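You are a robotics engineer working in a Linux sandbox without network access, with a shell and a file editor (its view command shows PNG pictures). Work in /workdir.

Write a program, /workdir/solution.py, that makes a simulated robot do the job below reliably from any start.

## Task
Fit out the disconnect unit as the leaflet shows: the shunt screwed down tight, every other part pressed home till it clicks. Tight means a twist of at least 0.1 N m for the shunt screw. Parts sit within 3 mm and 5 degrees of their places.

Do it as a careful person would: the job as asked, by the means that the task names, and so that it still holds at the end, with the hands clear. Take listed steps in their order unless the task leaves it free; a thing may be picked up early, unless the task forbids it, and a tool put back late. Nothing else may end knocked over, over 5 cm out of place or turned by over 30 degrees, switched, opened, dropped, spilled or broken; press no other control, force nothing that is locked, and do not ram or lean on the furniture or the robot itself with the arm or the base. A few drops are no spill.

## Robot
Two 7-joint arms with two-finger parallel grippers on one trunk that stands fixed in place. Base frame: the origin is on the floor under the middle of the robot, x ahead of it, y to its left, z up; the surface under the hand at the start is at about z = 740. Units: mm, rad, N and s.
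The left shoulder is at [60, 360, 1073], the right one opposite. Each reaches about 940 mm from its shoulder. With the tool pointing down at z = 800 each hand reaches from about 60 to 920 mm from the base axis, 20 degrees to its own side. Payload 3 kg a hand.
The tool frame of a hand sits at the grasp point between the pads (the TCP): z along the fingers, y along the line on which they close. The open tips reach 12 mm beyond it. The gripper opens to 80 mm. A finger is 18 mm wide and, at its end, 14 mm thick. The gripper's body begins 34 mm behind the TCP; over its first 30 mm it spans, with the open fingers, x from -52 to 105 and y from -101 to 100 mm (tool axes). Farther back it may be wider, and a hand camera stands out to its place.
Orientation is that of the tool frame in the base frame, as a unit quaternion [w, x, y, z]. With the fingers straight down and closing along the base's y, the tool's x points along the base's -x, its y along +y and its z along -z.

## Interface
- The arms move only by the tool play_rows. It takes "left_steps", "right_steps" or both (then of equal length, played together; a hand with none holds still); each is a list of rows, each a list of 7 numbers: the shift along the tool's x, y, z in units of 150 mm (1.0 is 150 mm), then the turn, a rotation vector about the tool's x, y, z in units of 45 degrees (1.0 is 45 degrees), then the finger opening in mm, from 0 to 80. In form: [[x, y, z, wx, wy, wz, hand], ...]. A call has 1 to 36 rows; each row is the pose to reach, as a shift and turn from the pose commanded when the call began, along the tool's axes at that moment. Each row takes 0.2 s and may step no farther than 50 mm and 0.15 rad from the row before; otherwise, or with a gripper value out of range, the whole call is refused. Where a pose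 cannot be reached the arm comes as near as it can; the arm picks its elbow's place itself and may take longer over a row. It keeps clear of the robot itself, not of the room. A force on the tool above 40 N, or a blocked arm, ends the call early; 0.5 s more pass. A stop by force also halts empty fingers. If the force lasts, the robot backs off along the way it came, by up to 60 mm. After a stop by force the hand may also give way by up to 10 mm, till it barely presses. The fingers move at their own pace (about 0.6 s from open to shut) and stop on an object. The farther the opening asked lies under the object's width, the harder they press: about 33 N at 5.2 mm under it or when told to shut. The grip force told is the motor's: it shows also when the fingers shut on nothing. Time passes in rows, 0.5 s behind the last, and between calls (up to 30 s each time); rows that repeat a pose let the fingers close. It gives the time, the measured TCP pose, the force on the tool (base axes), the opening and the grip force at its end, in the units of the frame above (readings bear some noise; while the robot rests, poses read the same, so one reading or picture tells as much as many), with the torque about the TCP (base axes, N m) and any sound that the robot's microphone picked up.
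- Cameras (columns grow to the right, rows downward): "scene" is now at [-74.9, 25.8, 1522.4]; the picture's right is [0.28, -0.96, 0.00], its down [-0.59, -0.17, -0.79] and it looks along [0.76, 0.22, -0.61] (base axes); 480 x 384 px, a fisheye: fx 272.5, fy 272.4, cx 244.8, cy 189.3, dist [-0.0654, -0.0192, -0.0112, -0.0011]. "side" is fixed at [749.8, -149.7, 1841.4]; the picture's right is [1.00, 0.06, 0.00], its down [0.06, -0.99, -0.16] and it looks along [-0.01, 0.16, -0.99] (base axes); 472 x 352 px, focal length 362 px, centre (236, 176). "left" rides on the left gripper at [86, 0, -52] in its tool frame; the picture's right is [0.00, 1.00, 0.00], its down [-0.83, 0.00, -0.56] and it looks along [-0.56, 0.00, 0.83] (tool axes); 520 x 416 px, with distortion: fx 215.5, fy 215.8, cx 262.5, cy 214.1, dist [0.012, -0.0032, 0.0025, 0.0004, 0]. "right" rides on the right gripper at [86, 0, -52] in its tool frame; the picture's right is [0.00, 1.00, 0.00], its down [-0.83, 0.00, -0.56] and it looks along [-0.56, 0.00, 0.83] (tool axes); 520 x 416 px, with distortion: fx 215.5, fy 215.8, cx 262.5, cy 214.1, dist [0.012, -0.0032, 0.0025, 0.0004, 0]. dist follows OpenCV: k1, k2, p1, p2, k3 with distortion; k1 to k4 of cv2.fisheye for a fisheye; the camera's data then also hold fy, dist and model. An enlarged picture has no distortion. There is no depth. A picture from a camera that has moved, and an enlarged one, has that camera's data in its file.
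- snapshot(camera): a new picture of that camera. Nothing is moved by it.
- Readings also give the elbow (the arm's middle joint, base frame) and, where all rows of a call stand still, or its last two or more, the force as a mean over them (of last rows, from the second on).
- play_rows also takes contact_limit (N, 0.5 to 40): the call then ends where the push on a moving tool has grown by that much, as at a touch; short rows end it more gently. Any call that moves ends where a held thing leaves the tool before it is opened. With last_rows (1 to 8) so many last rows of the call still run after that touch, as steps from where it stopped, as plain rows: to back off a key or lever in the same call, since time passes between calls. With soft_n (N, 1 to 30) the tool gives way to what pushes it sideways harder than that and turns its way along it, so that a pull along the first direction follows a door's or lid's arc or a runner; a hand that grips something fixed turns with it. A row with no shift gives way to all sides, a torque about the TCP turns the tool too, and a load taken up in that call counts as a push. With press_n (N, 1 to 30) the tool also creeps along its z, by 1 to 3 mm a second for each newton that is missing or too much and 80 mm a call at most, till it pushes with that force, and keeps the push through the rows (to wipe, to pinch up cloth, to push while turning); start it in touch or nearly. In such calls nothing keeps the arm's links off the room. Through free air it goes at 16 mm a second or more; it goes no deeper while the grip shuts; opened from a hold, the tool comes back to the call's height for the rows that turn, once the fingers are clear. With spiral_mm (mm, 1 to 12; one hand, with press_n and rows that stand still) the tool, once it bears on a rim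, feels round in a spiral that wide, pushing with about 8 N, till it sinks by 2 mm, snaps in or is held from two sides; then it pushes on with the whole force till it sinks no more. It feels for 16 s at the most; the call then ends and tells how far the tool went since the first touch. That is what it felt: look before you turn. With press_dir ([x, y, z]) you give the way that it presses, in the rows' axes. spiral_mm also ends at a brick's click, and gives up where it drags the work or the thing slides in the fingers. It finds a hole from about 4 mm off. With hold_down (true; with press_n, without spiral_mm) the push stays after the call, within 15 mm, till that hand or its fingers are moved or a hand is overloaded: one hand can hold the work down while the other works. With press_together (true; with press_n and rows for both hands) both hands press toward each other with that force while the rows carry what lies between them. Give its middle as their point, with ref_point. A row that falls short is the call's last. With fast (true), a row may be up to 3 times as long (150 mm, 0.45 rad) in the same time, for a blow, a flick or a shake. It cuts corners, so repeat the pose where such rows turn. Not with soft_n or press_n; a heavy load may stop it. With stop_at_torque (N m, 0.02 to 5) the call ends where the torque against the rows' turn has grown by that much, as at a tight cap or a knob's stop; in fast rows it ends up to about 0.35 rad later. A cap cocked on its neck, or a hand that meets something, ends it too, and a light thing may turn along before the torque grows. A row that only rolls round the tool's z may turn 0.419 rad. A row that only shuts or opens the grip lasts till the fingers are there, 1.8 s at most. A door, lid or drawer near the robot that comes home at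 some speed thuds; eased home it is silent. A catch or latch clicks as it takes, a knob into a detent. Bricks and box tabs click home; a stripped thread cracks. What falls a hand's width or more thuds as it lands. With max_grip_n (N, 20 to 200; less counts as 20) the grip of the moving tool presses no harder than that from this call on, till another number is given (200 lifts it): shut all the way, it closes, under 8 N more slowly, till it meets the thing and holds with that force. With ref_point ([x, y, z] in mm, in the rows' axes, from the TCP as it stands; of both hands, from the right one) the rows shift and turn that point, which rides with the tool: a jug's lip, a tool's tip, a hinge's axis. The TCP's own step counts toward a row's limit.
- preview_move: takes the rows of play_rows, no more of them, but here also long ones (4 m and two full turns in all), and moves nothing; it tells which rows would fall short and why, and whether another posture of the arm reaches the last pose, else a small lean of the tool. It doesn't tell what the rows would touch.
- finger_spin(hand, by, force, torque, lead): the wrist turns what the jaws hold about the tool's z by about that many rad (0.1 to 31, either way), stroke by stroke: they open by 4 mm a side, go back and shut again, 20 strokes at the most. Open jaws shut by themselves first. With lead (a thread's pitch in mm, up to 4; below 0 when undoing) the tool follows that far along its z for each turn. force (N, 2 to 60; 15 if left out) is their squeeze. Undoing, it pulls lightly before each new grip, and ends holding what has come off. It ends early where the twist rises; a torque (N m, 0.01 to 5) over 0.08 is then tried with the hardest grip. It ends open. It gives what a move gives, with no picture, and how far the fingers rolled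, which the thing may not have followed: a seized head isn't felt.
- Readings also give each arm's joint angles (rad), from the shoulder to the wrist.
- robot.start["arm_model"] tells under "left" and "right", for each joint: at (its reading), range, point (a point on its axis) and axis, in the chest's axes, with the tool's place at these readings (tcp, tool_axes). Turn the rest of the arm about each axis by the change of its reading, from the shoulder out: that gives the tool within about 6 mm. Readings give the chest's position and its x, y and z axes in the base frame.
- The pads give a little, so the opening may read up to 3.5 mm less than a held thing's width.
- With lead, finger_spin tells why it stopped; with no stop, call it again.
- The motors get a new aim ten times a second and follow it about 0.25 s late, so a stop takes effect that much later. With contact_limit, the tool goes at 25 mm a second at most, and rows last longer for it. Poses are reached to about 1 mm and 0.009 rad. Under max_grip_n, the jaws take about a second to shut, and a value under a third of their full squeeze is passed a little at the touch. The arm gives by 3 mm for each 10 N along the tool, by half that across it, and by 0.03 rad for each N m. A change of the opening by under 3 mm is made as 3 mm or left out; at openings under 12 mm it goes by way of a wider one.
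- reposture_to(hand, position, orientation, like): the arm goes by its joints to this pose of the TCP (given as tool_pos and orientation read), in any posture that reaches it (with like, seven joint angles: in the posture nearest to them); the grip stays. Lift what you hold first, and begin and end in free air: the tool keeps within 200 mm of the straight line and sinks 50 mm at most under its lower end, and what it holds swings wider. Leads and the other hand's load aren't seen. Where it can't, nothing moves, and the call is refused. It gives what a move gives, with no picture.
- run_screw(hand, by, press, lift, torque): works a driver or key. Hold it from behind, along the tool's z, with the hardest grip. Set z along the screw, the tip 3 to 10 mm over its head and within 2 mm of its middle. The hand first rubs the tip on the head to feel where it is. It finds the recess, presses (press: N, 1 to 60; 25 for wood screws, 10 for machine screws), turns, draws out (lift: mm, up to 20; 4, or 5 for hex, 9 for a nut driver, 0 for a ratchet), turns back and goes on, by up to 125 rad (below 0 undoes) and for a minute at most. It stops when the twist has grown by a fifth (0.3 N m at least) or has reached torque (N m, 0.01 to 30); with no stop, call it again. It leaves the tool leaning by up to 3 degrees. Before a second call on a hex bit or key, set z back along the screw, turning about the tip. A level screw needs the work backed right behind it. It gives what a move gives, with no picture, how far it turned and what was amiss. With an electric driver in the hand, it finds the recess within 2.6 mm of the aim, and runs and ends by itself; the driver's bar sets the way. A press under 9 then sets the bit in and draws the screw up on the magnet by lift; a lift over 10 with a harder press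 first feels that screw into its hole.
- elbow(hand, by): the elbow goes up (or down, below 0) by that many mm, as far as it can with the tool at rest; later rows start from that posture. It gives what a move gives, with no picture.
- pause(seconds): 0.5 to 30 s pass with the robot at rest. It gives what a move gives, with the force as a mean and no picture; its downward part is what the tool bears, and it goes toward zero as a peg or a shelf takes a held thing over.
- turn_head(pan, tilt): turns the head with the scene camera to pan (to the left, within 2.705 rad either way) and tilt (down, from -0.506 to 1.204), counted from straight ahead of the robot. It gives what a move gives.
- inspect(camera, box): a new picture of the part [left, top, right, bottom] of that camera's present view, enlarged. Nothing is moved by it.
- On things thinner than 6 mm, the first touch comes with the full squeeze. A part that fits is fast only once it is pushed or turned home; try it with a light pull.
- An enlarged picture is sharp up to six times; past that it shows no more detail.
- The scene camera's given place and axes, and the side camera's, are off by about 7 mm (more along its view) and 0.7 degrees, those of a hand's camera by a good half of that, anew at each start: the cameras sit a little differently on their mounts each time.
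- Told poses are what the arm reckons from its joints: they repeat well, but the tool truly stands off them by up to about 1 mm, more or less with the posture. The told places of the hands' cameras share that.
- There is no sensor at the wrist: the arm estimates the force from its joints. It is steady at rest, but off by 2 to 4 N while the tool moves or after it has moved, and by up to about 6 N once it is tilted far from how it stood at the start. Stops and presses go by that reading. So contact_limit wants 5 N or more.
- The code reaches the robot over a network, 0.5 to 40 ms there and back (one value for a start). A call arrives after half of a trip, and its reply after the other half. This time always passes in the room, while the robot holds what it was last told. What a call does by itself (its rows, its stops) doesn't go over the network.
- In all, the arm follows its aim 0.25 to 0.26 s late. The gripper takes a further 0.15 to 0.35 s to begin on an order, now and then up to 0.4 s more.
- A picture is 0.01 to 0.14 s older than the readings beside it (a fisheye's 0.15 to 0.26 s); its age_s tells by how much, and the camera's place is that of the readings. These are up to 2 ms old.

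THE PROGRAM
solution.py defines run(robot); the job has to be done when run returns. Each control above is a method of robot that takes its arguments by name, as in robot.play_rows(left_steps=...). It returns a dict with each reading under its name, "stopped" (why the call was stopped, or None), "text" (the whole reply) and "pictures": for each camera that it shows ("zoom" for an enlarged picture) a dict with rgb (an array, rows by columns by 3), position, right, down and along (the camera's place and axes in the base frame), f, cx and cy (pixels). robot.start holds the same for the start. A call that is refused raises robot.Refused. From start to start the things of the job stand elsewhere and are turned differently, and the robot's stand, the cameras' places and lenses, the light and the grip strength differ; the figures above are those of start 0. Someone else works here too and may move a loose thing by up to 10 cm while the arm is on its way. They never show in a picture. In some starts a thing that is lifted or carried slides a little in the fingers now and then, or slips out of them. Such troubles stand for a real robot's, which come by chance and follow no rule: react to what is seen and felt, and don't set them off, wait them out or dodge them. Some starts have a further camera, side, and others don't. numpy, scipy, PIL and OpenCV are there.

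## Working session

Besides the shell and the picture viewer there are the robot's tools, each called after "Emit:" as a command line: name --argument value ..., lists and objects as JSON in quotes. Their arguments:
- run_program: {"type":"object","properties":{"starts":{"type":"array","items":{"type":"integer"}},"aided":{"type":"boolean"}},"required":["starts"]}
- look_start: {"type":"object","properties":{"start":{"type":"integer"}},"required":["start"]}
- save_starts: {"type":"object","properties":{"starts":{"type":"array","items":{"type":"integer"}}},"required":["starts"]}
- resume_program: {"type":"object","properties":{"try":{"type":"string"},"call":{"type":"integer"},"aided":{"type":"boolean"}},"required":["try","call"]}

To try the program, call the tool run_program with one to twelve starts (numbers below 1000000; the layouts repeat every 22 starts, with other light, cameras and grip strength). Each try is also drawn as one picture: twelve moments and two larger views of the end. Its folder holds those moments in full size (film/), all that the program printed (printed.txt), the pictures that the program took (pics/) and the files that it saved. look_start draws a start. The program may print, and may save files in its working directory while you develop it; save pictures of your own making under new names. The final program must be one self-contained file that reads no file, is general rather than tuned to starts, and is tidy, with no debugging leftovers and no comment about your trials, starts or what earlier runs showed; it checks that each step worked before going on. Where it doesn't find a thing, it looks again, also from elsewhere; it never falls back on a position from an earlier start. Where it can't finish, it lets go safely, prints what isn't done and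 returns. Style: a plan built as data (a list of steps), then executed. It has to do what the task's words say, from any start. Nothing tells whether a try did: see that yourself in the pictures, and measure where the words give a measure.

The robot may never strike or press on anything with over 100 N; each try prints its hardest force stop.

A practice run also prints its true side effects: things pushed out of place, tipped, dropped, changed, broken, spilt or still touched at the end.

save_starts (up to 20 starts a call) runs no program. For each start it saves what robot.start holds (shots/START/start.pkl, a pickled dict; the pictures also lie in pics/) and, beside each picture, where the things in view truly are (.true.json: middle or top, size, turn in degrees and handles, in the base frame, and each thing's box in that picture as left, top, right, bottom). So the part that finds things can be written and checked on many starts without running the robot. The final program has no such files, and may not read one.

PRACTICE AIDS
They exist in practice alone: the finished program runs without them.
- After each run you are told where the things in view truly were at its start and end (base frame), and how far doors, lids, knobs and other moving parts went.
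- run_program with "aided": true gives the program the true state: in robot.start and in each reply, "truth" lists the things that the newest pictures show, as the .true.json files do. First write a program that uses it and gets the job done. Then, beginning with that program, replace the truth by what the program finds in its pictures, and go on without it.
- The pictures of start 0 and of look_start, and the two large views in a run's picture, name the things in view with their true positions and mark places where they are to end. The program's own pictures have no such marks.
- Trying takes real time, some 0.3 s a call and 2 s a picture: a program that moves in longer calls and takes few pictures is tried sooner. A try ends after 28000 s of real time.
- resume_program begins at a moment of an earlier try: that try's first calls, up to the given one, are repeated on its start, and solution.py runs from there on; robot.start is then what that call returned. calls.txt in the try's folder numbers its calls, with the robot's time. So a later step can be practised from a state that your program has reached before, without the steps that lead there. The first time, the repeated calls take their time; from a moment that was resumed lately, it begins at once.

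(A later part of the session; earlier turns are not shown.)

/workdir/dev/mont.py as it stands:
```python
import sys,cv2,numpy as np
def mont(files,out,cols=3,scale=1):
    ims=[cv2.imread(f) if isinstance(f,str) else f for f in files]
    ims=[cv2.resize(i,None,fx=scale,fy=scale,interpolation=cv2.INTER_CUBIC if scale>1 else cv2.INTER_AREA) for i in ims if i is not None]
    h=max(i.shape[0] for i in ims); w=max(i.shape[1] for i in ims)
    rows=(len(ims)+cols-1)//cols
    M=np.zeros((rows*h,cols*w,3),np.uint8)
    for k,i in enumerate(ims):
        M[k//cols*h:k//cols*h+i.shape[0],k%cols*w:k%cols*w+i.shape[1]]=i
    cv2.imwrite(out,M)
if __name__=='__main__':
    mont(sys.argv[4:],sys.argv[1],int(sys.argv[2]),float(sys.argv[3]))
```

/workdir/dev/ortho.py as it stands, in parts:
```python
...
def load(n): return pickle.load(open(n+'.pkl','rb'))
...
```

```bash
cd /workdir && cat src/1_things.py; cat dev/o50.py
```

```text
# ---------------------------------------------------------------- what the things look like

BENCH_TOP = 740.0
# How a colour differs from its surroundings, in red, green and blue. Metal may differ in any way.
TINTS = {"dark": (-1, -1, -1), "white": (1, 1, 1), "orange": (1, -0.2, -0.8), "red": (1, -1, 0), "blue": (-1, 0, 1),
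         "yellow": (0.5, 0.5, -1), "copper": (1, -0.8, -0.2), "brown": (1, -1, -0.3), "window": (-1, 0.2, 0.8),
         "steel": (0, 0, 0), "brass": (0, 0, 0)}
# The least and greatest hue (degrees) and saturation that a colour may show.
HUES = {"orange": (8, 44, 0.5, 1), "red": (-25, 12, 0.45, 1), "blue": (195, 245, 0.4, 1),
        "yellow": (28, 68, 0.35, 1), "copper": (2, 42, 0.3, 1), "brown": (2, 50, 0.25, 1),
        "white": (-60, 300, 0, 0.25), "steel": (-60, 300, 0, 0.35)}

# A convex piece of a thing. One with no colour only hides other pieces and is in the hand's way.
Solid = namedtuple("Solid", "colour corners round", defaults=[False])


def ring(width, depth, radius):
    if not radius:
        return np.array([[width, depth], [-width, depth], [-width, -depth], [width, -depth]]) / 2
    angles = (np.arange(4)[:, None] + np.linspace(0, 1, 5)).ravel() * np.pi / 2
    signs = np.repeat([[1, 1], [-1, 1], [-1, -1], [1, -1]], 5, axis=0)
    return signs * (np.array([width, depth]) / 2 - 0.999 * radius) + 0.999 * radius * np.c_[np.cos(angles), np.sin(angles)]


def block(colour, x, y, width, depth, low, high, radius=0.0, bevel=0.0):
    """An upright block; radius rounds its upright edges, bevel those of its top."""
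    layers = [(low, 0.0), (high - bevel, 0.0), (high - 0.29 * bevel, 0.29 * bevel), (high, bevel)]
    rings = [(ring(width - 2 * less, depth - 2 * less, radius - less) + (x, y), z) for z, less in dict.fromkeys(layers)]
    return Solid(colour, np.vstack([np.c_[points, np.full(len(points), z)] for points, z in rings]))


def mark(colour, x, y, width, depth, z, radius=0.0):
    return block(colour, x, y, width, depth, z, z, radius)


def roll(colour, start, end, diameter, bevel=0.0):
    """A cylinder along x; bevel rounds the rim at its end."""
    corners = block(colour, 0, 0, diameter, diameter, 0, abs(end - start), diameter / 2, bevel).corners[:, [2, 0, 1]]
    return Solid(colour, corners * [np.sign(end - start), 1, 1] + [start, 0, 0], True)


def lathed(colour, *profile):
    """An upright round solid, from pairs of height and diameter."""
    return Solid(colour, np.vstack([block(colour, 0, 0, width, width, z, z, width / 2).corners for z, width in profile]))


def corners_of(solids):
    return np.vstack([solid.corners for solid in solids])


RELAY_BLADES = [(0, 8, 6.3, 0.8), (0, -8, 0.8, 6.3), (8, 0, 0.8, 6.3), (-8, 0, 0.8, 6.3)]


def relay_socket(colour, x, y):
    return [block(colour, x, y, 31.2, 31.2, 36, 48, 2.5)] + [
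        mark("dark", x + a, y + b, max(width + 0.4, 1.7), max(depth + 0.4, 1.7), 48) for a, b, width, depth in RELAY_BLADES]


def blade_socket(colour, x, y):
    return [block(colour, x, y, 13.3, 34.2, 36, 47, 2)] + [mark("dark", x, y + b, 1.7, 8.5, 47) for b in (-7.3, 7.3)]


# Where the jaws may take a thing: the hand's yaw, the width between the jaws, and the middle of the pads.
Grip = namedtuple("Grip", "yaw width point")


def grips(height, along_x=None, along_y=None, x=0.0):
    """The grips that close along a thing's x and y, given its widths there; the narrower one comes first."""
    both = [Grip(yaw, width, (x, 0, height)) for yaw, width in ((90, along_x), (0, along_y)) if width]
    return tuple(sorted(both, key=lambda grip: grip.width))


@dataclass
class Kind:
    """A kind of thing. Its frame has z up, with the origin under its middle, on the face that it rests on."""
    solids: list
    colour: str             # a colour that it shows ...
    spot: tuple             # ... in line with this point
    rest: float = 0.0       # height of the origin over the bench, where it is laid out
    symmetry: int = 180     # the least turn about z after which it looks the same
    foot: float = 0.0       # how far its pins reach under the origin
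    sunk: float = 14.0      # how far it has to rise to come clear of what it is laid out on
    skirt: float = 0.0      # how far it comes down round what it covers
    grips: tuple = ()       # where it is taken from above, the better ones first
    pinches: tuple = ()     # where it can be taken from any side, when it has fallen over or changes hands
    side: str = "right"     # the hand that takes it
    rolls: tuple = (0,)     # turns about its x after which it looks the same
    rests: tuple = ()       # its poses on the unit at which it can be put aside
    lays: tuple = (turn(),)     # how it may be turned when it is set down on the bench
    steady: bool = False    # whether it stands on the bare bench
    wobble: float = 0.4     # how far it may lean toward one pad
    shiny: bool = False     # whether only its hue tells it from what is around it
    keyed: bool = False     # whether only a small mark tells its quarter turns apart
    clear: bool = False     # whether it can be seen through
    bulky: bool = False     # whether it fills the view of the hand that holds it
    stand: tuple = ()       # the solids of what it is laid out on
    base: str = ""          # the thing that it stands in, and by which it is found

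    def body(self):
        """Its solids but for pins and blades."""
        return [solid for solid in self.solids if solid.colour not in ("steel", "brass") or solid.round]

    def likenesses(self):
        """The turns after which it looks the same."""
        return [turn(z=angle) @ turn(x=roll) for angle in range(0, 360, max(self.symmetry, 15)) for roll in self.rolls]

    def near_likenesses(self):
        """The quarter turns about the middle of its body after which that fills about the same room."""
        corners = corners_of(solid for solid in self.body() if solid.colour)
        middle, size = shift(*(corners.max(0) + corners.min(0)) / 2), np.ptp(corners, axis=0)
        turns = (turn(*vector) for vector in Rotation.create_group("O").as_rotvec(degrees=True))
        return [middle @ alike @ inv(middle) for alike in turns if np.allclose(abs(alike[:3, :3]) @ size, size, rtol=0.2)]

    def angle(self, a, b):
        """The angle between two of its poses, as far as it shows."""
        return min(norm(difference(a, b @ alike)[3:]) for alike in self.likenesses())

    def levelled(self, pose):
        """The same pose; a cylinder, which shows no roll, is taken to have its z up."""
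        return pose @ turn(x=np.degrees(np.arctan2(-pose[2, 1], pose[2, 2]))) if self.solids[0].round else pose

    def radius(self):
        """How far it reaches from its spot."""
        return max(norm(solid.corners - self.spot, axis=1).max() for solid in self.solids if solid.colour)

    def laid_out(self):
        """The height of the surface on which it is laid out, and its pose on that."""
        above = -boxes_of(self.stand)[:, 1, 2].min() if self.stand else 0
        return BENCH_TOP + self.rest - above, shift(z=above)

    def tumbles(self):
        """Its poses on a surface at height zero: on each face, edge and corner that it may come to rest on."""
        corners = corners_of(self.solids)
        attitudes = [turn(x=tip) @ turn(z=spin) for tip in (range(0, 181, 45) if self.pinches else (0,))
                     for spin in (range(0, self.symmetry, 45) if tip % 180 else (0,))]
        return [raised(attitude, -carry(attitude, corners)[:, 2].min()) for attitude in attitudes]


TRAY = (block(None, 0, 0, 70, 56, -18, 0),)


def relay(colour):
    solids = [block(colour, 0, 0, 27.6, 27.6, 2.8, 24.6, 1.8, 1.4), mark("dark", 0, -10.5, 15.8, 2.9, 24.6),
              block("dark", 0, 0, 28, 28, 0, 2.8, 1)] + [block("brass", *blade, -11, 0) for blade in RELAY_BLADES]
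    return Kind(solids, colour, (0, 0, 17), rest=18, symmetry=360, foot=11, grips=grips(16, 28, 28),
                pinches=grips(4, 28, 28), side="left", keyed=True, stand=TRAY)


def blade_fuse(colour):
    solids = [block(colour, 0, 0, 9.2, 29.4, 16.2, 18.6, 0.7), block(colour, 0, 0, 8.4, 27, 0, 16.2, 1)]
    solids += [mark("white", 0, y, 1.4, 3.6, 18.6) for y in (10.2, -10.2)]
    solids += [block("brass", 0, y, 0.8, 8, -10, 0) for y in (7.3, -7.3)]
    return Kind(solids, colour, (0, 0, 13), rest=18, foot=10, grips=grips(13, 9, 29),
                pinches=grips(2, 8, 27) + grips(-2, along_y=27), side="left", stand=TRAY)


KINDS = {
    "unit": Kind(
        relay_socket("orange", -88, 30) + relay_socket("white", -42, 30)
        + blade_socket("red", -92, -28) + blade_socket("blue", -62, -28)
        + [mark("white", 25, 37, 56, 17, 45.4, 2), block(None, 25, 37, 56, 17, 36, 45.3)]
        + [mark("dark", 25 + a, 37, 3.2, 3.2, 45.4, 1.6) for a in (-17, 17)]
        + [block("white", 5, -37, 80.2, 26.2, 36, 51.3, 2), block("orange", 84, 0, 32.1, 54.1, 36, 75.3, 3),
           block("white", 10, 0, 62, 21.8, 36, 40.6, 1), block(None, 0, 0, 226, 116, 6, 36),
           block(None, 0, 0, 276, 140, 0, 6), block(None, 0, 0, 268, 24, 6, 32)]
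        + [block(None, 10 + a, 0, 16, 22, 40.6, 57) for a in (-23, 23)],
        "blue", (-62, -28, 47), symmetry=360),
    "shunt": Kind(
        [block("copper", 0, 0, 71.9, 17.9, 0, 6.6, 0.5), block("dark", 0, 0, 18, 17.6, 6.6, 18.4)]
        + [block("copper", a, 0, 4, 17.9, 6.6, 18.6, 0.3) for a in (-11, 11)],
        "copper", (18, 0, 6.6), grips=grips(17, along_x=26) + grips(15, along_y=18)
        + tuple(Grip(yaw, 32, (0, 0, 18)) for yaw in (55, 125, 40, 140, 70, 110, 25, 155)),
        pinches=grips(3, along_y=18) + grips(17, along_x=26) + grips(3, along_x=72), steady=True),
    "screw": Kind(
        [lathed("yellow", (0, 10.7), (2.9, 10.7), (3.8, 9.6), (4.2, 7.4)), lathed("yellow", (0, 5.9), (-10.7, 5.9), (-12, 3.4))],
        "yellow", (0, 0, 3), rest=26, symmetry=1, foot=12, grips=grips(4.5, along_y=11), pinches=grips(-14, along_y=6),
        wobble=3, shiny=True, stand=(block(None, 0, 0, 60, 60, -26, -8),)),
    "cartridge fuse": Kind(
        [roll("dark", -3.7, 3.7, 13.5)] + [roll("white", 3.7 * way, 14.9 * way, 13.4) for way in (1, -1)]
        + [roll("steel", 14.9 * way, 25.5 * way, 14, 1.1) for way in (1, -1)],
        "white", (9, 0, 7), rest=31, foot=7, grips=grips(3, along_y=14), rolls=(0, -8, 8, -16, 16), steady=True,
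        stand=(block(None, 0, 0, 80, 56, -31, -13), block(None, -18, 0, 7, 26, -13, -1), block(None, 18, 0, 7, 26, -13, -1))),
    "resistor": Kind(
        [block("yellow", 0, 0, 50, 14.4, 0.3, 14.3, 1, 1)] + [block("steel", a, 0, 2.5, 2.5, -8, 0.3, 1.25) for a in (-17, 17)],
        "yellow", (0, 0, 10), rest=18, foot=8, grips=grips(11, along_x=50) + grips(11, along_y=14),
        pinches=grips(5, 50, 14), side="left", rests=(shift(-63, -28, 49.5),), stand=TRAY),
    "white relay": relay("white"),
    "orange relay": relay("orange"),
    "blue fuse": blade_fuse("blue"),
    "red fuse": blade_fuse("red"),
    "cover": Kind(
        [block("dark", -4.3, 0, 55.2, 13.6, 48.6, 70, 3, 3), mark("orange", 84, 0, 40.6, 62.6, 48.5, 2),
         mark("window", 84, 0, 25.4, 47.4, 48.3, 1), mark("yellow", -70.4, -48, 60.2, 12.2, 48.8),
         block(None, 0, 0, 230, 120, 0, 48)],
        "yellow", (-70, -48, 49), symmetry=360, grips=grips(62, 56, 14, x=-4.3)
        + tuple(Grip(yaw, 57, (-4.3, 0, 62)) for yaw in (78, 102, 66, 114)), side="left", skirt=46, steady=True, clear=True, bulky=True),
    "service plug": Kind(
        [block("orange", 0, 0, 34, 56, 0, 10.7, 4, 1.3), block("orange", 0, 0, 13, 46.2, 10.7, 30.2, 3, 3),
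         block("dark", 0, 0, 21.8, 43.8, -21.3, -0.8, 1.6)],
        "orange", (0, 0, 22), rest=26.8, foot=23, sunk=25, grips=grips(23, 13, 46), pinches=grips(-14, 22, 44),
        stand=(block(None, 0, 0, 60, 56, -27, -9),)),
    "driver": Kind(
        [block("orange", 0, 0, 42, 42, 116.9, 219.5, 6.7, 6), mark("dark", 0, 0, 9.9, 2.2, 219.5),
         mark("dark", 0, 0, 2.2, 9.9, 219.5), block(None, 0, 0, 32, 32, 88, 116.7), block(None, 0, 0, 10, 74, 97, 107),
         block(None, 0, 0, 6.4, 6.4, 0, 88)],
        "orange", (0, 0, 170), rest=6, symmetry=360, sunk=66, base="block", bulky=True,
        lays=tuple(turn(z=spin) @ turn(x=tip) @ turn(z=roll) for tip in (90, 70) for roll in (90, 270, 0, 180) for spin in (0, 180)),
        grips=grips(203, along_x=42) + tuple(Grip(yaw, 54, (0, 0, 203)) for yaw in (76, 104, 62, 118)),
        pinches=grips(130, along_y=42) + grips(150, along_x=42) + grips(195, 42, 42)),
    "block": Kind(
        [block("brown", 0, 0, 105, 70, 0, 70), mark("dark", 0, 0, 9, 9, 70, 4.5)], "brown", (25, 0, 70)),
}


def kind_of(name):
    return KINDS[name.rstrip(" 12")]


def hand_boxes(opening):
    """Five steps of each finger, then the body, its knob, the wrist and the camera, as opposite corners in the tool frame."""
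    finger = np.array([[[-9, 0, -6], [9, 14.4, 10.5]], [[-9, 8, -10], [9, 16.4, -6]], [[-9.5, 10, -15], [9.5, 19, -10]],
                       [[-10, 12, -21], [10, 22.5, -15]], [[-11, 14, -34], [11, 29, -21]]])
    finger[:, :, 1] += opening / 2
    return np.vstack([finger, np.sort(finger * [1, -1, 1], axis=1),
                      [[[-26, -102, -48], [26, 102, -34]], [[-32, -102, -100], [32, 102, -48]],
                       [[-52, -15, -68], [-26, 15, -34]], [[-60, -60, -270], [60, 60, -100]],
                       [[26, -16, -80], [105, 16, -34]]]])


def finger_solids(opening):
    """The pads and their backings, as the hand's camera sees them."""
    pad = block("dark", 0, 4.55, 18, 8.9, -5.15, 9.3).corners
    backing = block("white", 9, 11.55, 0, 5, -6.1, 9.45).corners
    return [Solid(colour, (corners + [0, opening / 2, 0]) * [1, sign, 1])
            for sign in (1, -1) for colour, corners in (("dark", pad), ("white", backing))]


def boxes_of(solids, axes=np.eye(3)):
    """How far each solid reaches along the axes, either way."""
    return np.array([[along.min(0), along.max(0)] for along in (solid.corners @ axes.T for solid in solids)])


exec(open('/workdir/dev/off.py').read())
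from PIL import Image
b=state('043_start232/state_7'); arm=b.arms['right']
def pic(n,opening,run='042_start232',arm=arm):
    d=json.load(open(f'/workdir/runs/{run}/pics/{n}_zoom.json')); d['rgb']=np.array(Image.open(f'/workdir/runs/{run}/pics/{n}_zoom.png').convert('RGB'))
    arm.pose=camera_pose(d)@inv(arm.told_mount); arm.opening=opening
    return Picture(d,arm)
if __name__=='__main__':
    k=kind_of('resistor'); ims=[]
    truth=shift(631,78,758)@turn(z=-101)
    b.poses.pop('resistor')
    ss=[b.sight(pic(n,80),'resistor') for n in (341,344)]
    g=b.stands['resistor'][0]; print('stand',six(g))
    pose,share=b.fit_lying('resistor',ss,[g]); print('fallen',six(pose),share)
    s=b.sight(pic(348,59),'resistor'); print('tool',six(s.picture.tool))
    for spread in ([4,4,1,2,2,4],ON_BENCH):
        p2,sh=fit_pose([s],pose,spread,about=shift(*carry(pose,k.spot))); print('measure',six(p2),sh)
    ims.append(drawn(s,p2,k=1))
    tool=raised(s.picture.tool,-45); hold=inv(tool)@p2; print('hold',six(inv(hold)))
    for n in (354,356,375,377,380):
        p=pic(n,49.5); s=b.sight(p,'resistor'); h2,sh=fit_in_jaws(s,k,hold); print(n,six(p.tool),slid_by(hold,h2),round(sh,2),six(p.tool@h2))
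        ims.append(drawn(s,p.tool@h2,k=1))
        p3,sh3=fit_pose([s],p.tool@h2,[3,1,3,5,10,5],about=p.tool@shift(z=2)); print('   free',slid_by(hold,inv(p.tool)@p3),round(sh3,2))
        if sh>0.5: hold=h2
    mont(ims,'/tmp/m.png',3,1)
```

```bash
cd /workdir && sed -n '40,135p' runs/044_start231/trace.txt | cut -c1-150 | awk '!/^spot cover/ || (NR%4==0)' | head -60; ls runs/044_start231/pics | head -60 | tr '\n' ' '; cat src/7_plan.py
```

```text
  [25] 34.0 play_rows r  p[742.2, -51.6, 870.3] F[0.2, 1.1, -0.8] o75.9 g0.0 
joints right [ 0.58  0.77 -0.17  1.51  0.04  0.68  0.44]
calibrated right [-2.26  1.36 -0.78  0.12  0.13 -0.08 -2.11  0.05 -0.57  0.02  0.02  0.09] 0.9585259171675116 [ 0.48  0.69 -0.74 -0.    0.   -0.  ] 0.
STATE 0 call 26 t 34.0
== look over the left side
  [27] 38.3 play_rows r  p[719.7, -469.7, 1069.9] F[0.3, 1.2, -0.2] o75.9 g0.0 
  [28] 42.6 play_rows l  p[639.2, 231.3, 1015.5] F[-1.0, -1.0, -0.2] o80.0 g0.1 
joints left [ 0.04  0.06  0.09  2.35 -0.92  0.11 -2.13]
spot cover [761.24  79.22 740.16  89.98] 0.09
spot cover [768.88  69.28 739.8   95.45] 0.06
spot cover [800.85  64.36 740.02 105.85] 0.07
spot cover [763.24 207.49 740.29  -0.35] 0.04
spot cover [ 750.    105.84  740.32 -154.73] 0.04
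spot cover [ 739.77   92.98  740.08 -166.4 ] 0.05
spot cover [763.41 227.77 740.28  -0.59] 0.07
spot cover [624.08 235.47 740.02   2.91] 0.01
spot resistor [676.84 145.88 762.07 102.8 ] 0.99
spot resistor [ 678.32  144.27  757.97 -169.41] 0.05
spot white relay [646.72 279.8  762.11 102.55] 0.85
spot white relay [ 646.76  279.77  762.32 -167.43] 0.8
spot white relay [646.77 279.76 762.5  -77.37] 1.0
spot white relay [646.76 279.78 762.41  12.63] 0.79
spot orange relay [635.63 329.03 762.17 -77.44] 1.0
spot orange relay [635.61 329.07 762.03  12.51] 0.79
spot orange relay [635.62 329.06 762.05 102.52] 0.8
spot orange relay [ 635.61  329.08  761.93 -167.5 ] 0.83
spot blue fuse [664.74 198.94 759.31 102.8 ] 0.96
spot blue fuse [ 668.22  202.15  758.04 -169.32] 0.08
spot red fuse [657.2  232.73 759.89 102.77] 1.0
spot red fuse [ 653.46  230.4   757.99 -160.97] 0.08
  [43] 50.7 play_rows l  p[716.9, 381.4, 1063.5] F[-0.7, -1.1, 0.4] o80.0 g0.0 
joints left [-0.73  0.27  0.67  1.91 -2.74  0.02 -0.59]
spot cover [897.22 172.2  740.06 -88.47] 0.0
spot cover [897.56 199.49 739.83 -92.77] 0.0
spot cover [896.12 210.05 739.74 -87.21] 0.0
spot cover [888.62 179.71 739.95 -81.01] 0.0
spot cover [895.56 163.   739.77 -93.99] 0.0
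spot cover [888.75 211.09 739.99 -79.17] 0.01
spot cover [ 890.65  157.39  740.06 -101.63] 0.0
spot cover [830.47 229.54 740.   -14.  ] 0.0
  [53] 56.4 play_rows l  p[758.6, 61.0, 989.6] F[-0.1, -0.9, -0.1] o80.0 g0.1 
joints left [-0.01  0.6   0.5   1.67 -0.98  0.55 -2.05]
spot cover [752.63  85.14 740.03 -91.45] 0.09
spot cover [ 633.53  217.39  739.92 -176.61] 0.02
000_left.json 000_left.png 000_right.json 000_right.png 000_scene.json 000_scene.png 000_side.json 000_side.png 005_zoom.json 005_zoom.png 006_zoom.json 006_zoom.png 008_zoom.json 008_zoom.png 009_zoom.json 009_zoom.png 010_zoom.json 010_zoom.png 011_zoom.json 011_zoom.png 012_zoom.json 012_zoom.png 013_zoom.json 013_zoom.png 014_zoom.json 014_zoom.png 015_zoom.json 015_zoom.png 016_zoom.json 016_zoom.png 018_zoom.json 018_zoom.png 019_zoom.json 019_zoom.png 020_zoom.json 020_zoom.png 021_zoom.json 021_zoom.png 022_zoom.json 022_zoom.png 023_zoom.json 023_zoom.png 025_zoom.json 025_zoom.png 028_zoom.json 028_zoom.png 030_zoom.json 030_zoom.png 034_zoom.json 034_zoom.png 035_zoom.json 035_zoom.png 037_zoom.json 037_zoom.png 038_zoom.json 038_zoom.png 039_zoom.json 039_zoom.png 040_zoom.json 040_zoom.png # ---------------------------------------------------------------- the job

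def survey(bench, side, names):
    """Finds the things on one side of the bench, and calibrates that hand's camera."""
    bench.find(bench.arms[side], names)
    bench.locate("driver")
    bench.locate("unit")
    bench.calibrate(bench.use(side))


def back_off(bench):
    """After trouble: notes what has left the jaws, and takes the hands back from each other and from what they touch."""
    for arm in bench.arms.values():
        arm.aim = arm.pose
        arm.play([arm.aim] * 3)
        if arm.held and arm.opening < SHUT:
            bench.handled[arm.held], arm.held = arm.pose @ arm.hold, None
        if not arm.held and distance(arm.pose, bench.other(arm).pose) < STAND_OFF:
            arm.play(arm.between(arm.aim, arm.aim @ shift(z=-STAND_OFF), 12))
        elif bench.gap(arm, arm.pose, bench.columns()) < 20:
            arm.play(arm.between(arm.aim, raised(arm.aim, 35), 6))
    for arm in filter(Arm.wound, bench.arms.values()):
        bench.park(arm)


def empty_hands(bench):
    """Puts what is still held back where it belongs."""
    if bench.holder("driver"):
        return_driver(bench)
    for arm in bench.arms.values():
        if arm.held and not put_aside(bench, bench.use(arm.side)):
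            set_down(bench, arm)


def clear_hands(bench):
    """Sets down by feel whatever could not be put back, and takes both hands away from the work."""
    for arm in bench.arms.values():
        if arm.held:
            set_down(bench, bench.use(arm.side))
    for arm in bench.arms.values():
        bench.park(arm)


ROUNDS = 3
Step = namedtuple("Step", "task action arguments vital", defaults=[(), True])     # the later steps wait for a vital one
SCREW_SEATS = shift(31, -37, 59), shift(-21, -37, 59)     # like all seats, in the unit's frame
PLAN = [
    Step("look over the right side", survey,
         ("right", ["unit", "block", "shunt", "cartridge fuse", "service plug", "screw 1", "screw 2"])),
    Step("look over the left side", survey,
         ("left", ["cover", "resistor", "white relay", "orange relay", "blue fuse", "red fuse"])),
    Step("lay the shunt in its nest", lay_in, ("shunt", shift(5, -37, 47.8), 3.6)),
    Step("stand the first screw in the shunt", lay_in, ("screw 1", SCREW_SEATS[0], 7)),
    Step("stand the second screw in the shunt", lay_in, ("screw 2", SCREW_SEATS[1], 7)),
    Step("tighten the first screw", tighten, ("screw 1", SCREW_SEATS[0])),
    Step("tighten the second screw", tighten, ("screw 2", SCREW_SEATS[1])),
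    Step("put the driver back", return_driver, vital=False),
    Step("free the hands", clear_hands),
    Step("press the resistor home", press_home, ("resistor", shift(25, 37, 46.2))),
    Step("press the cartridge fuse home", press_home, ("cartridge fuse", shift(10, 0, 52.7))),
    Step("press the white relay home", press_home, ("white relay", shift(-42, 30, 49))),
    Step("press the orange relay home", press_home, ("orange relay", shift(-88, 30, 49))),
    Step("press the blue fuse home", press_home, ("blue fuse", shift(-62, -28, 48))),
    Step("press the red fuse home", press_home, ("red fuse", shift(-92, -28, 48))),
    Step("press the cover home", press_home, ("cover", shift(0, 0, 30))),
    Step("press the service plug home", press_home, ("service plug", shift(84, 0, 82))),
]
PUT_BACK = Step("put back what is held", empty_hands)
WITHDRAW = Step("take the hands away", clear_hands)


def attempt(bench, step):
    """Tries a step once. Returns whether it worked."""
    try:
        log("==", step.task)  # DEV
        step.action(bench, *step.arguments)
        return True
    except (Trouble, bench.robot.Refused) as trouble:
        print(f"{step.task}: {trouble}")
        on_trouble(bench)  # DEV
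        with contextlib.suppress(Trouble, bench.robot.Refused):
            back_off(bench)
        return False


def carry_out(bench, step):
    """Tries a step in rounds of two attempts; each round ends with empty hands. Returns whether it worked."""
    for _ in range(ROUNDS):
        if attempt(bench, step) or attempt(bench, step):
            return True
        attempt(bench, PUT_BACK)
    return False


def run(robot):
    robot = spy(robot, False)  # DEV
    bench, undone = Bench(robot), []
    for step in PLAN:
        if any(earlier.vital for earlier in undone) or not carry_out(bench, step):
            undone.append(step)
        save_state(bench, str(PLAN.index(step)))  # DEV
    if not carry_out(bench, WITHDRAW):
        undone.append(WITHDRAW)
    print("Not done: " + "; ".join(step.task for step in undone) if undone else "The unit is fitted out.")
```

```bash
cd /workdir && python3 dev/mont.py /tmp/m.png 2 1 runs/044_start231/pics/028_zoom.png runs/044_start231/pics/030_zoom.png runs/044_start231/pics/043_zoom.png runs/044_start231/pics/044_zoom.png 2>&1 | tail -2; ls runs/044_start231/pics | sed -n '60,110p' | tr '\n' ' '; sed -n 26,48p runs/044_start231/calls.txt | cut -c1-120
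```

```text
040_zoom.png 041_zoom.json 041_zoom.png 042_zoom.json 042_zoom.png 043_zoom.json 043_zoom.png 044_zoom.json 044_zoom.png 045_zoom.json 045_zoom.png 046_zoom.json 046_zoom.png 047_zoom.json 047_zoom.png 048_zoom.json 048_zoom.png 051_zoom.json 051_zoom.png 052_zoom.json 052_zoom.png 053_zoom.json 053_zoom.png 054_zoom.json 054_zoom.png 055_zoom.json 055_zoom.png 056_zoom.json 056_zoom.png 057_zoom.json 057_zoom.png 058_zoom.json 058_zoom.png 059_zoom.json 059_zoom.png 062_zoom.json 062_zoom.png 063_zoom.json 063_zoom.png 064_zoom.json 064_zoom.png 065_zoom.json 065_zoom.png 066_zoom.json 066_zoom.png 067_zoom.json 067_zoom.png 068_zoom.json 068_zoom.png 069_zoom.json 069_zoom.png 26 34.0 s inspect
27 38.3 s play_rows
28 42.6 s play_rows
29 42.6 s inspect
30 45.3 s inspect
31 45.4 s inspect
32 45.5 s inspect
33 45.6 s inspect
34 45.6 s inspect
35 45.7 s inspect
36 45.8 s inspect
37 45.9 s inspect
38 46.2 s inspect
39 47.6 s inspect
40 48.1 s inspect
41 48.4 s inspect
42 48.5 s inspect
43 50.7 s play_rows
44 50.7 s inspect
45 52.5 s inspect
46 52.5 s inspect
47 52.6 s inspect
48 52.7 s inspect
```

View /tmp/m.png

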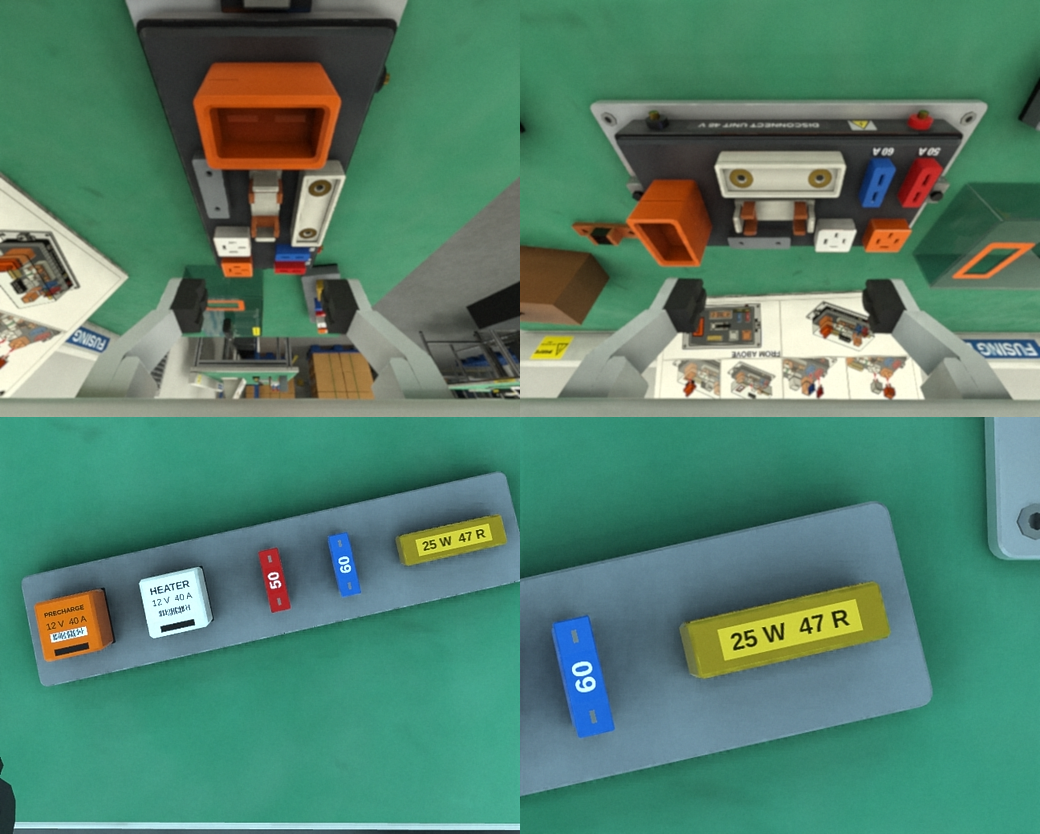

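```bash
cd /workdir && python3 - <<'E'
import json,glob
for f in sorted(glob.glob('runs/044_start231/pics/*_zoom.json'))[18:110]:
    d=json.load(open(f))
    if d['f']<260: print(f[-13:-10], round(d['f']), [round(x) for x in d['position']])
E
```

```text
028 217 [771, -179, 896]
030 217 [647, -51, 903]
034 217 [676, 232, 1109]
051 217 [715, 382, 1164]
062 217 [802, 62, 1080]
073 217 [761, 404, 1090]
084 217 [494, 200, 1071]
095 217 [598, 185, 1070]
106 217 [598, 486, 1070]
117 217 [783, -48, 953]
120 217 [769, 82, 896]
122 217 [647, -49, 902]
166 217 [824, -55, 880]
186 217 [738, -166, 896]
210 217 [734, -113, 902]
```

```bash
cd /workdir && P=runs/044_start231/pics; python3 dev/mont.py /tmp/m.png 3 0.9 $P/034_zoom.png $P/051_zoom.png $P/062_zoom.png $P/073_zoom.png $P/084_zoom.png $P/095_zoom.png
```

```text
(no output)
```

View /tmp/m.png

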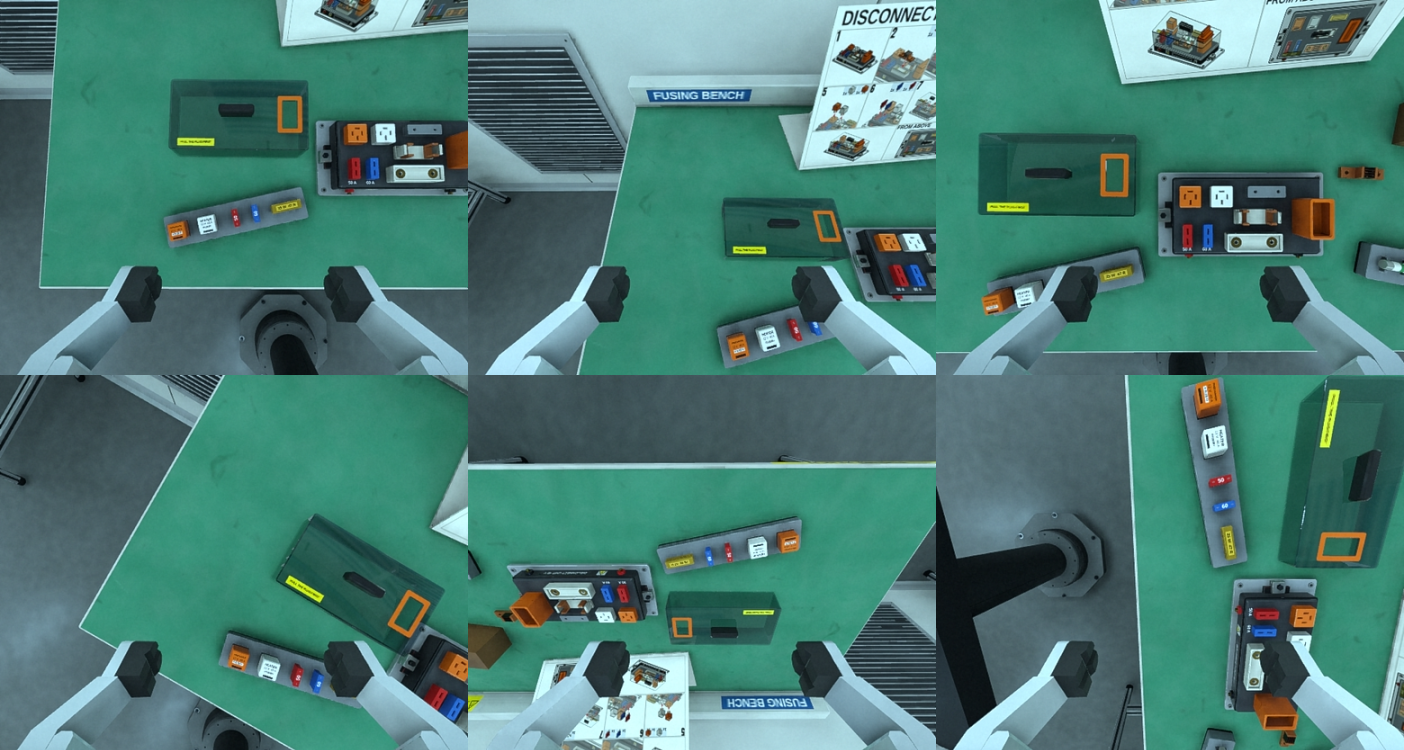

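```bash
cd /workdir && python3 - <<'E'
import cv2,numpy as np
from PIL import Image
im=np.array(Image.open('runs/044_start231/pics/034_zoom.png').convert('RGB')).astype(np.float32)
im=cv2.GaussianBlur(im,(0,0),0.8)
h=cv2.cvtColor(im/255,cv2.COLOR_RGB2HSV)
np.set_printoptions(linewidth=200,precision=0,suppress=True)
print(h[152:165,195:240:3,0]); print(im[158,195:240:6])
print('resistor',h[226:234,308:335:3,0])
print('white relay',im[250,228], 'table', im[120,100], 'leaflet', im[20,330])
E
sed -n 1,60p src/3a_arm.py
```

```text
[[159. 106.  98.  97.  98.  98.  98.  99. 102. 104. 105. 111. 116. 115. 131.]
 [149.  86.  81.  81.  81.  81.  81.  81.  82.  83.  83.  86.  87.  87.  98.]
 [139.  79.  76.  76.  76.  76.  76.  76.  76.  76.  77.  77.  78.  77.  84.]
 [134.  76.  74.  74.  74.  74.  74.  74.  74.  74.  74.  75.  75.  74.  80.]
 [133.  75.  73.  73.  73.  73.  74.  73.  72.  73.  73.  75.  74.  73.  78.]
 [133.  75.  73.  72.  72.  73.  74.  73.  72.  72.  73.  75.  73.  72.  78.]
 [133.  75.  73.  72.  73.  73.  74.  73.  74.  73.  73.  73.  73.  72.  78.]
 [134.  77.  74.  74.  75.  75.  75.  74.  75.  74.  73.  73.  73.  72.  80.]
 [139.  80.  77.  78.  78.  78.  77.  76.  77.  76.  74.  74.  74.  74.  83.]
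 [149.  89.  85.  85.  85.  85.  83.  81.  81.  80.  78.  78.  78.  78.  90.]
 [159. 114. 108. 107. 106. 104. 100.  95.  96.  92.  90.  90.  90.  90. 109.]
 [165. 150. 148. 147. 146. 144. 140. 134. 135. 130. 127. 127. 125. 125. 143.]
 [167. 163. 164. 163. 163. 163. 161. 159. 161. 157. 157. 158. 157. 157. 161.]]
[[ 43.  82.  51.]
 [177. 212.  50.]
 [160. 195.  35.]
 [143. 176.  36.]
 [144. 176.  33.]
 [157. 189.  37.]
 [147. 177.  33.]
 [158. 195.  71.]]
resistor [[ 71.  65.  63.  61.  61.  61.  62.  62.  60.]
 [ 63.  61.  62.  61.  61.  61.  62.  62.  60.]
 [ 62.  61.  61.  61.  61.  61.  62.  62.  61.]
 [ 62.  62.  61.  61.  61.  61.  62.  62.  62.]
 [ 62.  63.  62.  62.  61.  61.  62.  64.  68.]
 [ 62.  63.  61.  62.  61.  62.  64.  72.  92.]
 [ 61.  63.  61.  62.  63.  67.  76. 108. 168.]
 [ 61.  63.  62.  65.  71.  87. 141. 183. 195.]]
white relay [187. 231. 241.] table [ 55. 141. 118.] leaflet [196. 243. 247.]
# ---------------------------------------------------------------- moving

FINGER_END = np.array([9, 14.4, 10.5])      # a corner of the shut fingers' tips
SHUT = 1.0              # jaws that are less open than this are empty
PAD_DEPTH = 2.0         # from the tool point to the middle of the pads
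LONGEST_STRETCH = 704   # from shoulder to wrist, a little short of a straight arm
EASY_POSTURE = [-0.1, 0.4, 0.0, 1.6, 0.0, 1.1, -1.7]    # the joints' angles at an arm's resting place
SPREAD = 0.2            # how far the tool strays outward for each mm that the arm gives under a downward press


def surface_points(boxes, spacing):
    points = []
    for low, high in boxes:
        grid = np.stack(np.meshgrid(*[np.linspace(a, b, int((b - a) / spacing) + 2) for a, b in zip(low, high)]), -1)
        points.append(grid[((grid == low) | (grid == high)).any(-1)])
    return np.vstack(points)


@functools.cache
def hand_points(opening):
    """Points on the fingers and on the rest of the hand, in the tool frame."""
    boxes = hand_boxes(opening)
    return surface_points(boxes[:10], 5), surface_points(boxes[10:], 12)


def box_gap(points, boxes):
    """The least gap between the points and the boxes, up to 40 mm; below zero where a point is inside one."""
    near = points[((points < boxes[:, 1].max(0) + 40) & (points > boxes[:, 0].min(0) - 40)).all(1), None]
    outside = np.maximum(near - boxes[:, 1], boxes[:, 0] - near)
    return (norm(np.maximum(outside, 0), axis=2) + np.minimum(outside.max(2), 0)).min(initial=40.0)


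def clearance(points, columns):
    """The least gap between the points and things given as (pose, boxes). There is no room under upright ones."""
    return min(box_gap(carry(inv(pose), points), boxes - [[0, 0, 1000 * upright(pose)], [0, 0, 0]]) for pose, boxes in columns)


def ground(places, columns):
    """How high the things, given as (pose, boxes), reach at each of the places (n x 2)."""
    sky, floor = np.array([0, 0, 1e7]), np.c_[places, np.zeros(len(places))]
    entries = [ray_entries(carry(inv(pose), sky), carry(inv(pose), floor), boxes).min(1) for pose, boxes in columns]
    return sky[2] * (1 - np.min(entries + [np.ones(len(places))], axis=0))


class Arm:
    """One arm with its gripper and camera."""

    def __init__(self, robot, side):
        self.robot, self.side, self.sign = robot, side, 1 if side == "left" else -1
        self.read(robot.start)
        self.aim, self.jaws = self.pose, 80.0
        self.lens = robot.start["pictures"][side]
        self.told_mount = self.mount = inv(self.pose) @ camera_pose(self.lens)
        self.shoulder = (np.array(robot.start["chest position"])
                         + np.array(robot.start["arm_model"][side]["point"][0]) @ np.array(robot.start["chest axes"]))
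        self.held = None    # the name of what the jaws hold ...
        self.hold = None    # ... and its pose in the tool frame
        self.clicked = False    # whether a click has been heard, and no pop since

    def read(self, reply):
```

```bash
cd /workdir && sed -n 60,175p src/3a_arm.py; ls shots | tr '\n' ' '; ls -d runs/* | wc -l; ls runs | sed 's/.*_start//' | sort -n | uniq | tr '\n' ' '
```

```text
    def read(self, reply):
        w, x, y, z = reply[self.side + "_orientation"]
        self.pose = shift(*reply[self.side + "_tool_pos"])
        self.pose[:3, :3] = Rotation.from_quat([x, y, z, w]).as_matrix()
        self.force, self.opening = np.array(reply[self.side + "_wrist_force"]), reply[self.side + "_opening"]
        self.joints, self.reply = np.array(reply[self.side + "_joint angles"]), reply
        return reply

    def yaw(self, pose):
        """The heading of a pose, counted within the range that the wrist can turn through."""
        return wrap(heading(pose), -70 * self.sign)

    def slack(self, pose):
        """How far a pose lies inside what the arm can reach: in mm of stretch, or half degrees of the wrist's turn or bend."""
        flange, fingers = carry(pose, [0, 0, -207]) - self.shoulder, pose[:3, 2]
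        along = flange @ fingers
        stretch = np.hypot(along, np.sqrt(flange @ flange - along ** 2) - 88)
        twist = self.sign * (np.degrees(np.arctan2(flange[1], flange[0])) - self.yaw(pose))
        outward = flange[:2] / norm(flange[:2])
        bend = np.degrees(np.arctan2(flange[2], flange[:2] @ outward) - np.arctan2(fingers[2], fingers[:2] @ outward))
        spare_bend = bend - 96 + 0.14 * stretch if fingers[2] < -0.5 else np.inf
        return min(LONGEST_STRETCH - stretch, 2 * (204 - twist), 2 * (twist + 110), 2 * spare_bend)

    def wound(self):
        """Whether the shoulder has swung round toward the end of its range."""
        return abs(self.joints[[0, 2]]).max() > 1.5

    def between(self, start, goal, step):
        """Evenly spaced poses up to the goal, at most step mm and 7.5 degrees apart."""
        yaws = self.yaw(start), self.yaw(goal)
        first = turn(z=-yaws[0]) @ shift(*-start[:3, 3]) @ start
        lean = difference(first, turn(z=-yaws[1]) @ shift(*-goal[:3, 3]) @ goal)[3:]
        count = int(max(distance(start, goal) / step, (abs(yaws[1] - yaws[0]) + norm(lean)) / 7.5)) + 1
        return [shift(*(start[:3, 3] + part * (goal - start)[:3, 3])) @ turn(z=yaws[0] + part * (yaws[1] - yaws[0]))
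                @ first @ turn(*lean * part) for part in np.arange(1, count + 1) / count]

    def through(self, goals, step):
        """Evenly spaced poses along straight lines from one goal to the next."""
        return [pose for start, goal in zip([self.aim, *goals], goals) for pose in self.between(start, goal, step)]

    def row(self, pose):
        return [*map(float, difference(self.aim, pose) / [150, 150, 150, 45, 45, 45]), float(self.jaws)]

    def reaches(self, goals):
        """Whether the robot expects to get through the goals without falling short."""
        poses = self.through(goals, 30)
        rows = [self.row(pose) for pose in poses[::-1][::len(poses) // 36 + 1][::-1]]
        text = self.robot.preview_move(**{self.side + "_steps": rows})["text"]
        log("preview", self.side, six(goals[-1]), text[:300])  # DEV
        return "every row is in reach" in text

    def play(self, poses, **options):
        """Plays the poses as rows. Returns whether it got through them without a stop."""
        while poses:
            rows = list(itertools.takewhile(lambda row: 45 * norm(row[3:6]) < 160, map(self.row, poses[:36])))
            self.read(self.robot.play_rows(**{self.side + "_steps": rows}, **options))
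            for sound in re.findall("snap|click|pop", str(self.reply.get("heard"))):
                self.clicked = sound != "pop"
            if self.reply["stopped"]:
                self.aim = self.pose
                return False
            self.aim, poses = poses[len(rows) - 1], poses[len(rows):]
            if "out of reach" in self.reply["text"] and distance(self.aim, self.pose) > 3:
                self.aim, poses = self.pose, []
        return True

    def move(self, *goals, step=30.0):
        """Moves through free air, in straight lines."""
        if not self.play(self.through(goals, step)):
            raise Trouble(f"the {self.side} arm was stopped: {self.reply['stopped']}")
        for _ in range(2):
            miss = difference(self.pose, goals[-1])
            if norm(miss[:3]) < 1.6 and norm(miss[3:]) < 0.8:
                return
            self.aim = self.pose
            self.play(self.between(self.aim, goals[-1], step))
        if distance(self.pose, goals[-1]) > 3:
            self.aim = self.pose
            raise Trouble(f"the {self.side} arm fell short of its goal")

    def unwind(self, goal):
        """Goes to the goal and into the easy posture; where the joints find no way, it tries nearer to the shoulder."""
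        x, y, z, w = Rotation.from_matrix(goal[:3, :3]).as_quat().tolist()
        for nearer in (shift(x=-back) @ goal for back in (0, 80, 160)):
            self.play(self.through([nearer], 30))
            with contextlib.suppress(self.robot.Refused):
                self.read(self.robot.reposture_to(hand=self.side, position=nearer[:3, 3].tolist(),
                                                  orientation=[w, x, y, z], like=EASY_POSTURE))
                self.aim = self.pose
                break
        self.play(self.through([goal], 30))

    def settle(self, goal):
        """Moves to the goal and makes up for what the joints lag behind."""
        self.move(goal, step=12)
        for _ in range(3):
            miss = carry(goal, self.hold[:3, 3]) - carry(self.pose, self.hold[:3, 3])
            if norm(miss[:2]) > 0.35:
                self.play([shift(*0.7 * miss[:2]) @ self.aim])

    def check_hold(self):
        if self.held and self.opening < SHUT:
            raise Trouble(f"the {self.held} is not between the jaws")

    def set_jaws(self, opening):
        self.jaws = float(np.clip(opening, 0, 80))
        self.play([self.aim] * 2)

    def feel_to(self, goal, force, step=4.0):
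        """Moves slowly toward the goal till something is touched. Returns whether it got there."""
        return self.play(self.between(self.aim, goal, step), contact_limit=force)

    def press(self, force, seconds=1, way=(0, 0), **options):
        """Presses down for so long, then goes this way along the bench with the push kept.

        The arm spreads under the load, so the press leans toward the shoulder to come out straight.
0 1 10 11 12 13 14 15 16 17 18 19 2 20 21 22 23 24 25 26 27 28 29 3 30 31 32 33 34 35 36 37 38 39 4 5 6 7 8 9 132
1 2 3 4 5 6 7 8 100 101 102 103 104 105 106 107 110 111 112 115 116 119 120 121 124 125 130 131 133 147 155 200 201 202 203 204 205 206 207 208 209 210 211 212 213 214 215 216 217 218 219 220 221 222 223 224 225 226 227 228 229 230 231 232 233 234 235 
```

```bash
cd /workdir && P=runs; python3 dev/mont.py /tmp/m.png 4 0.7 $P/044_start231/pics/000_left.png $P/044_start231/pics/000_right.png $P/044_start233/pics/000_left.png $P/044_start233/pics/000_right.png $P/044_start234/pics/000_left.png $P/044_start234/pics/000_right.png $P/042_start224/pics/000_left.png $P/042_start224/pics/000_right.png
```

```text
(no output)
```

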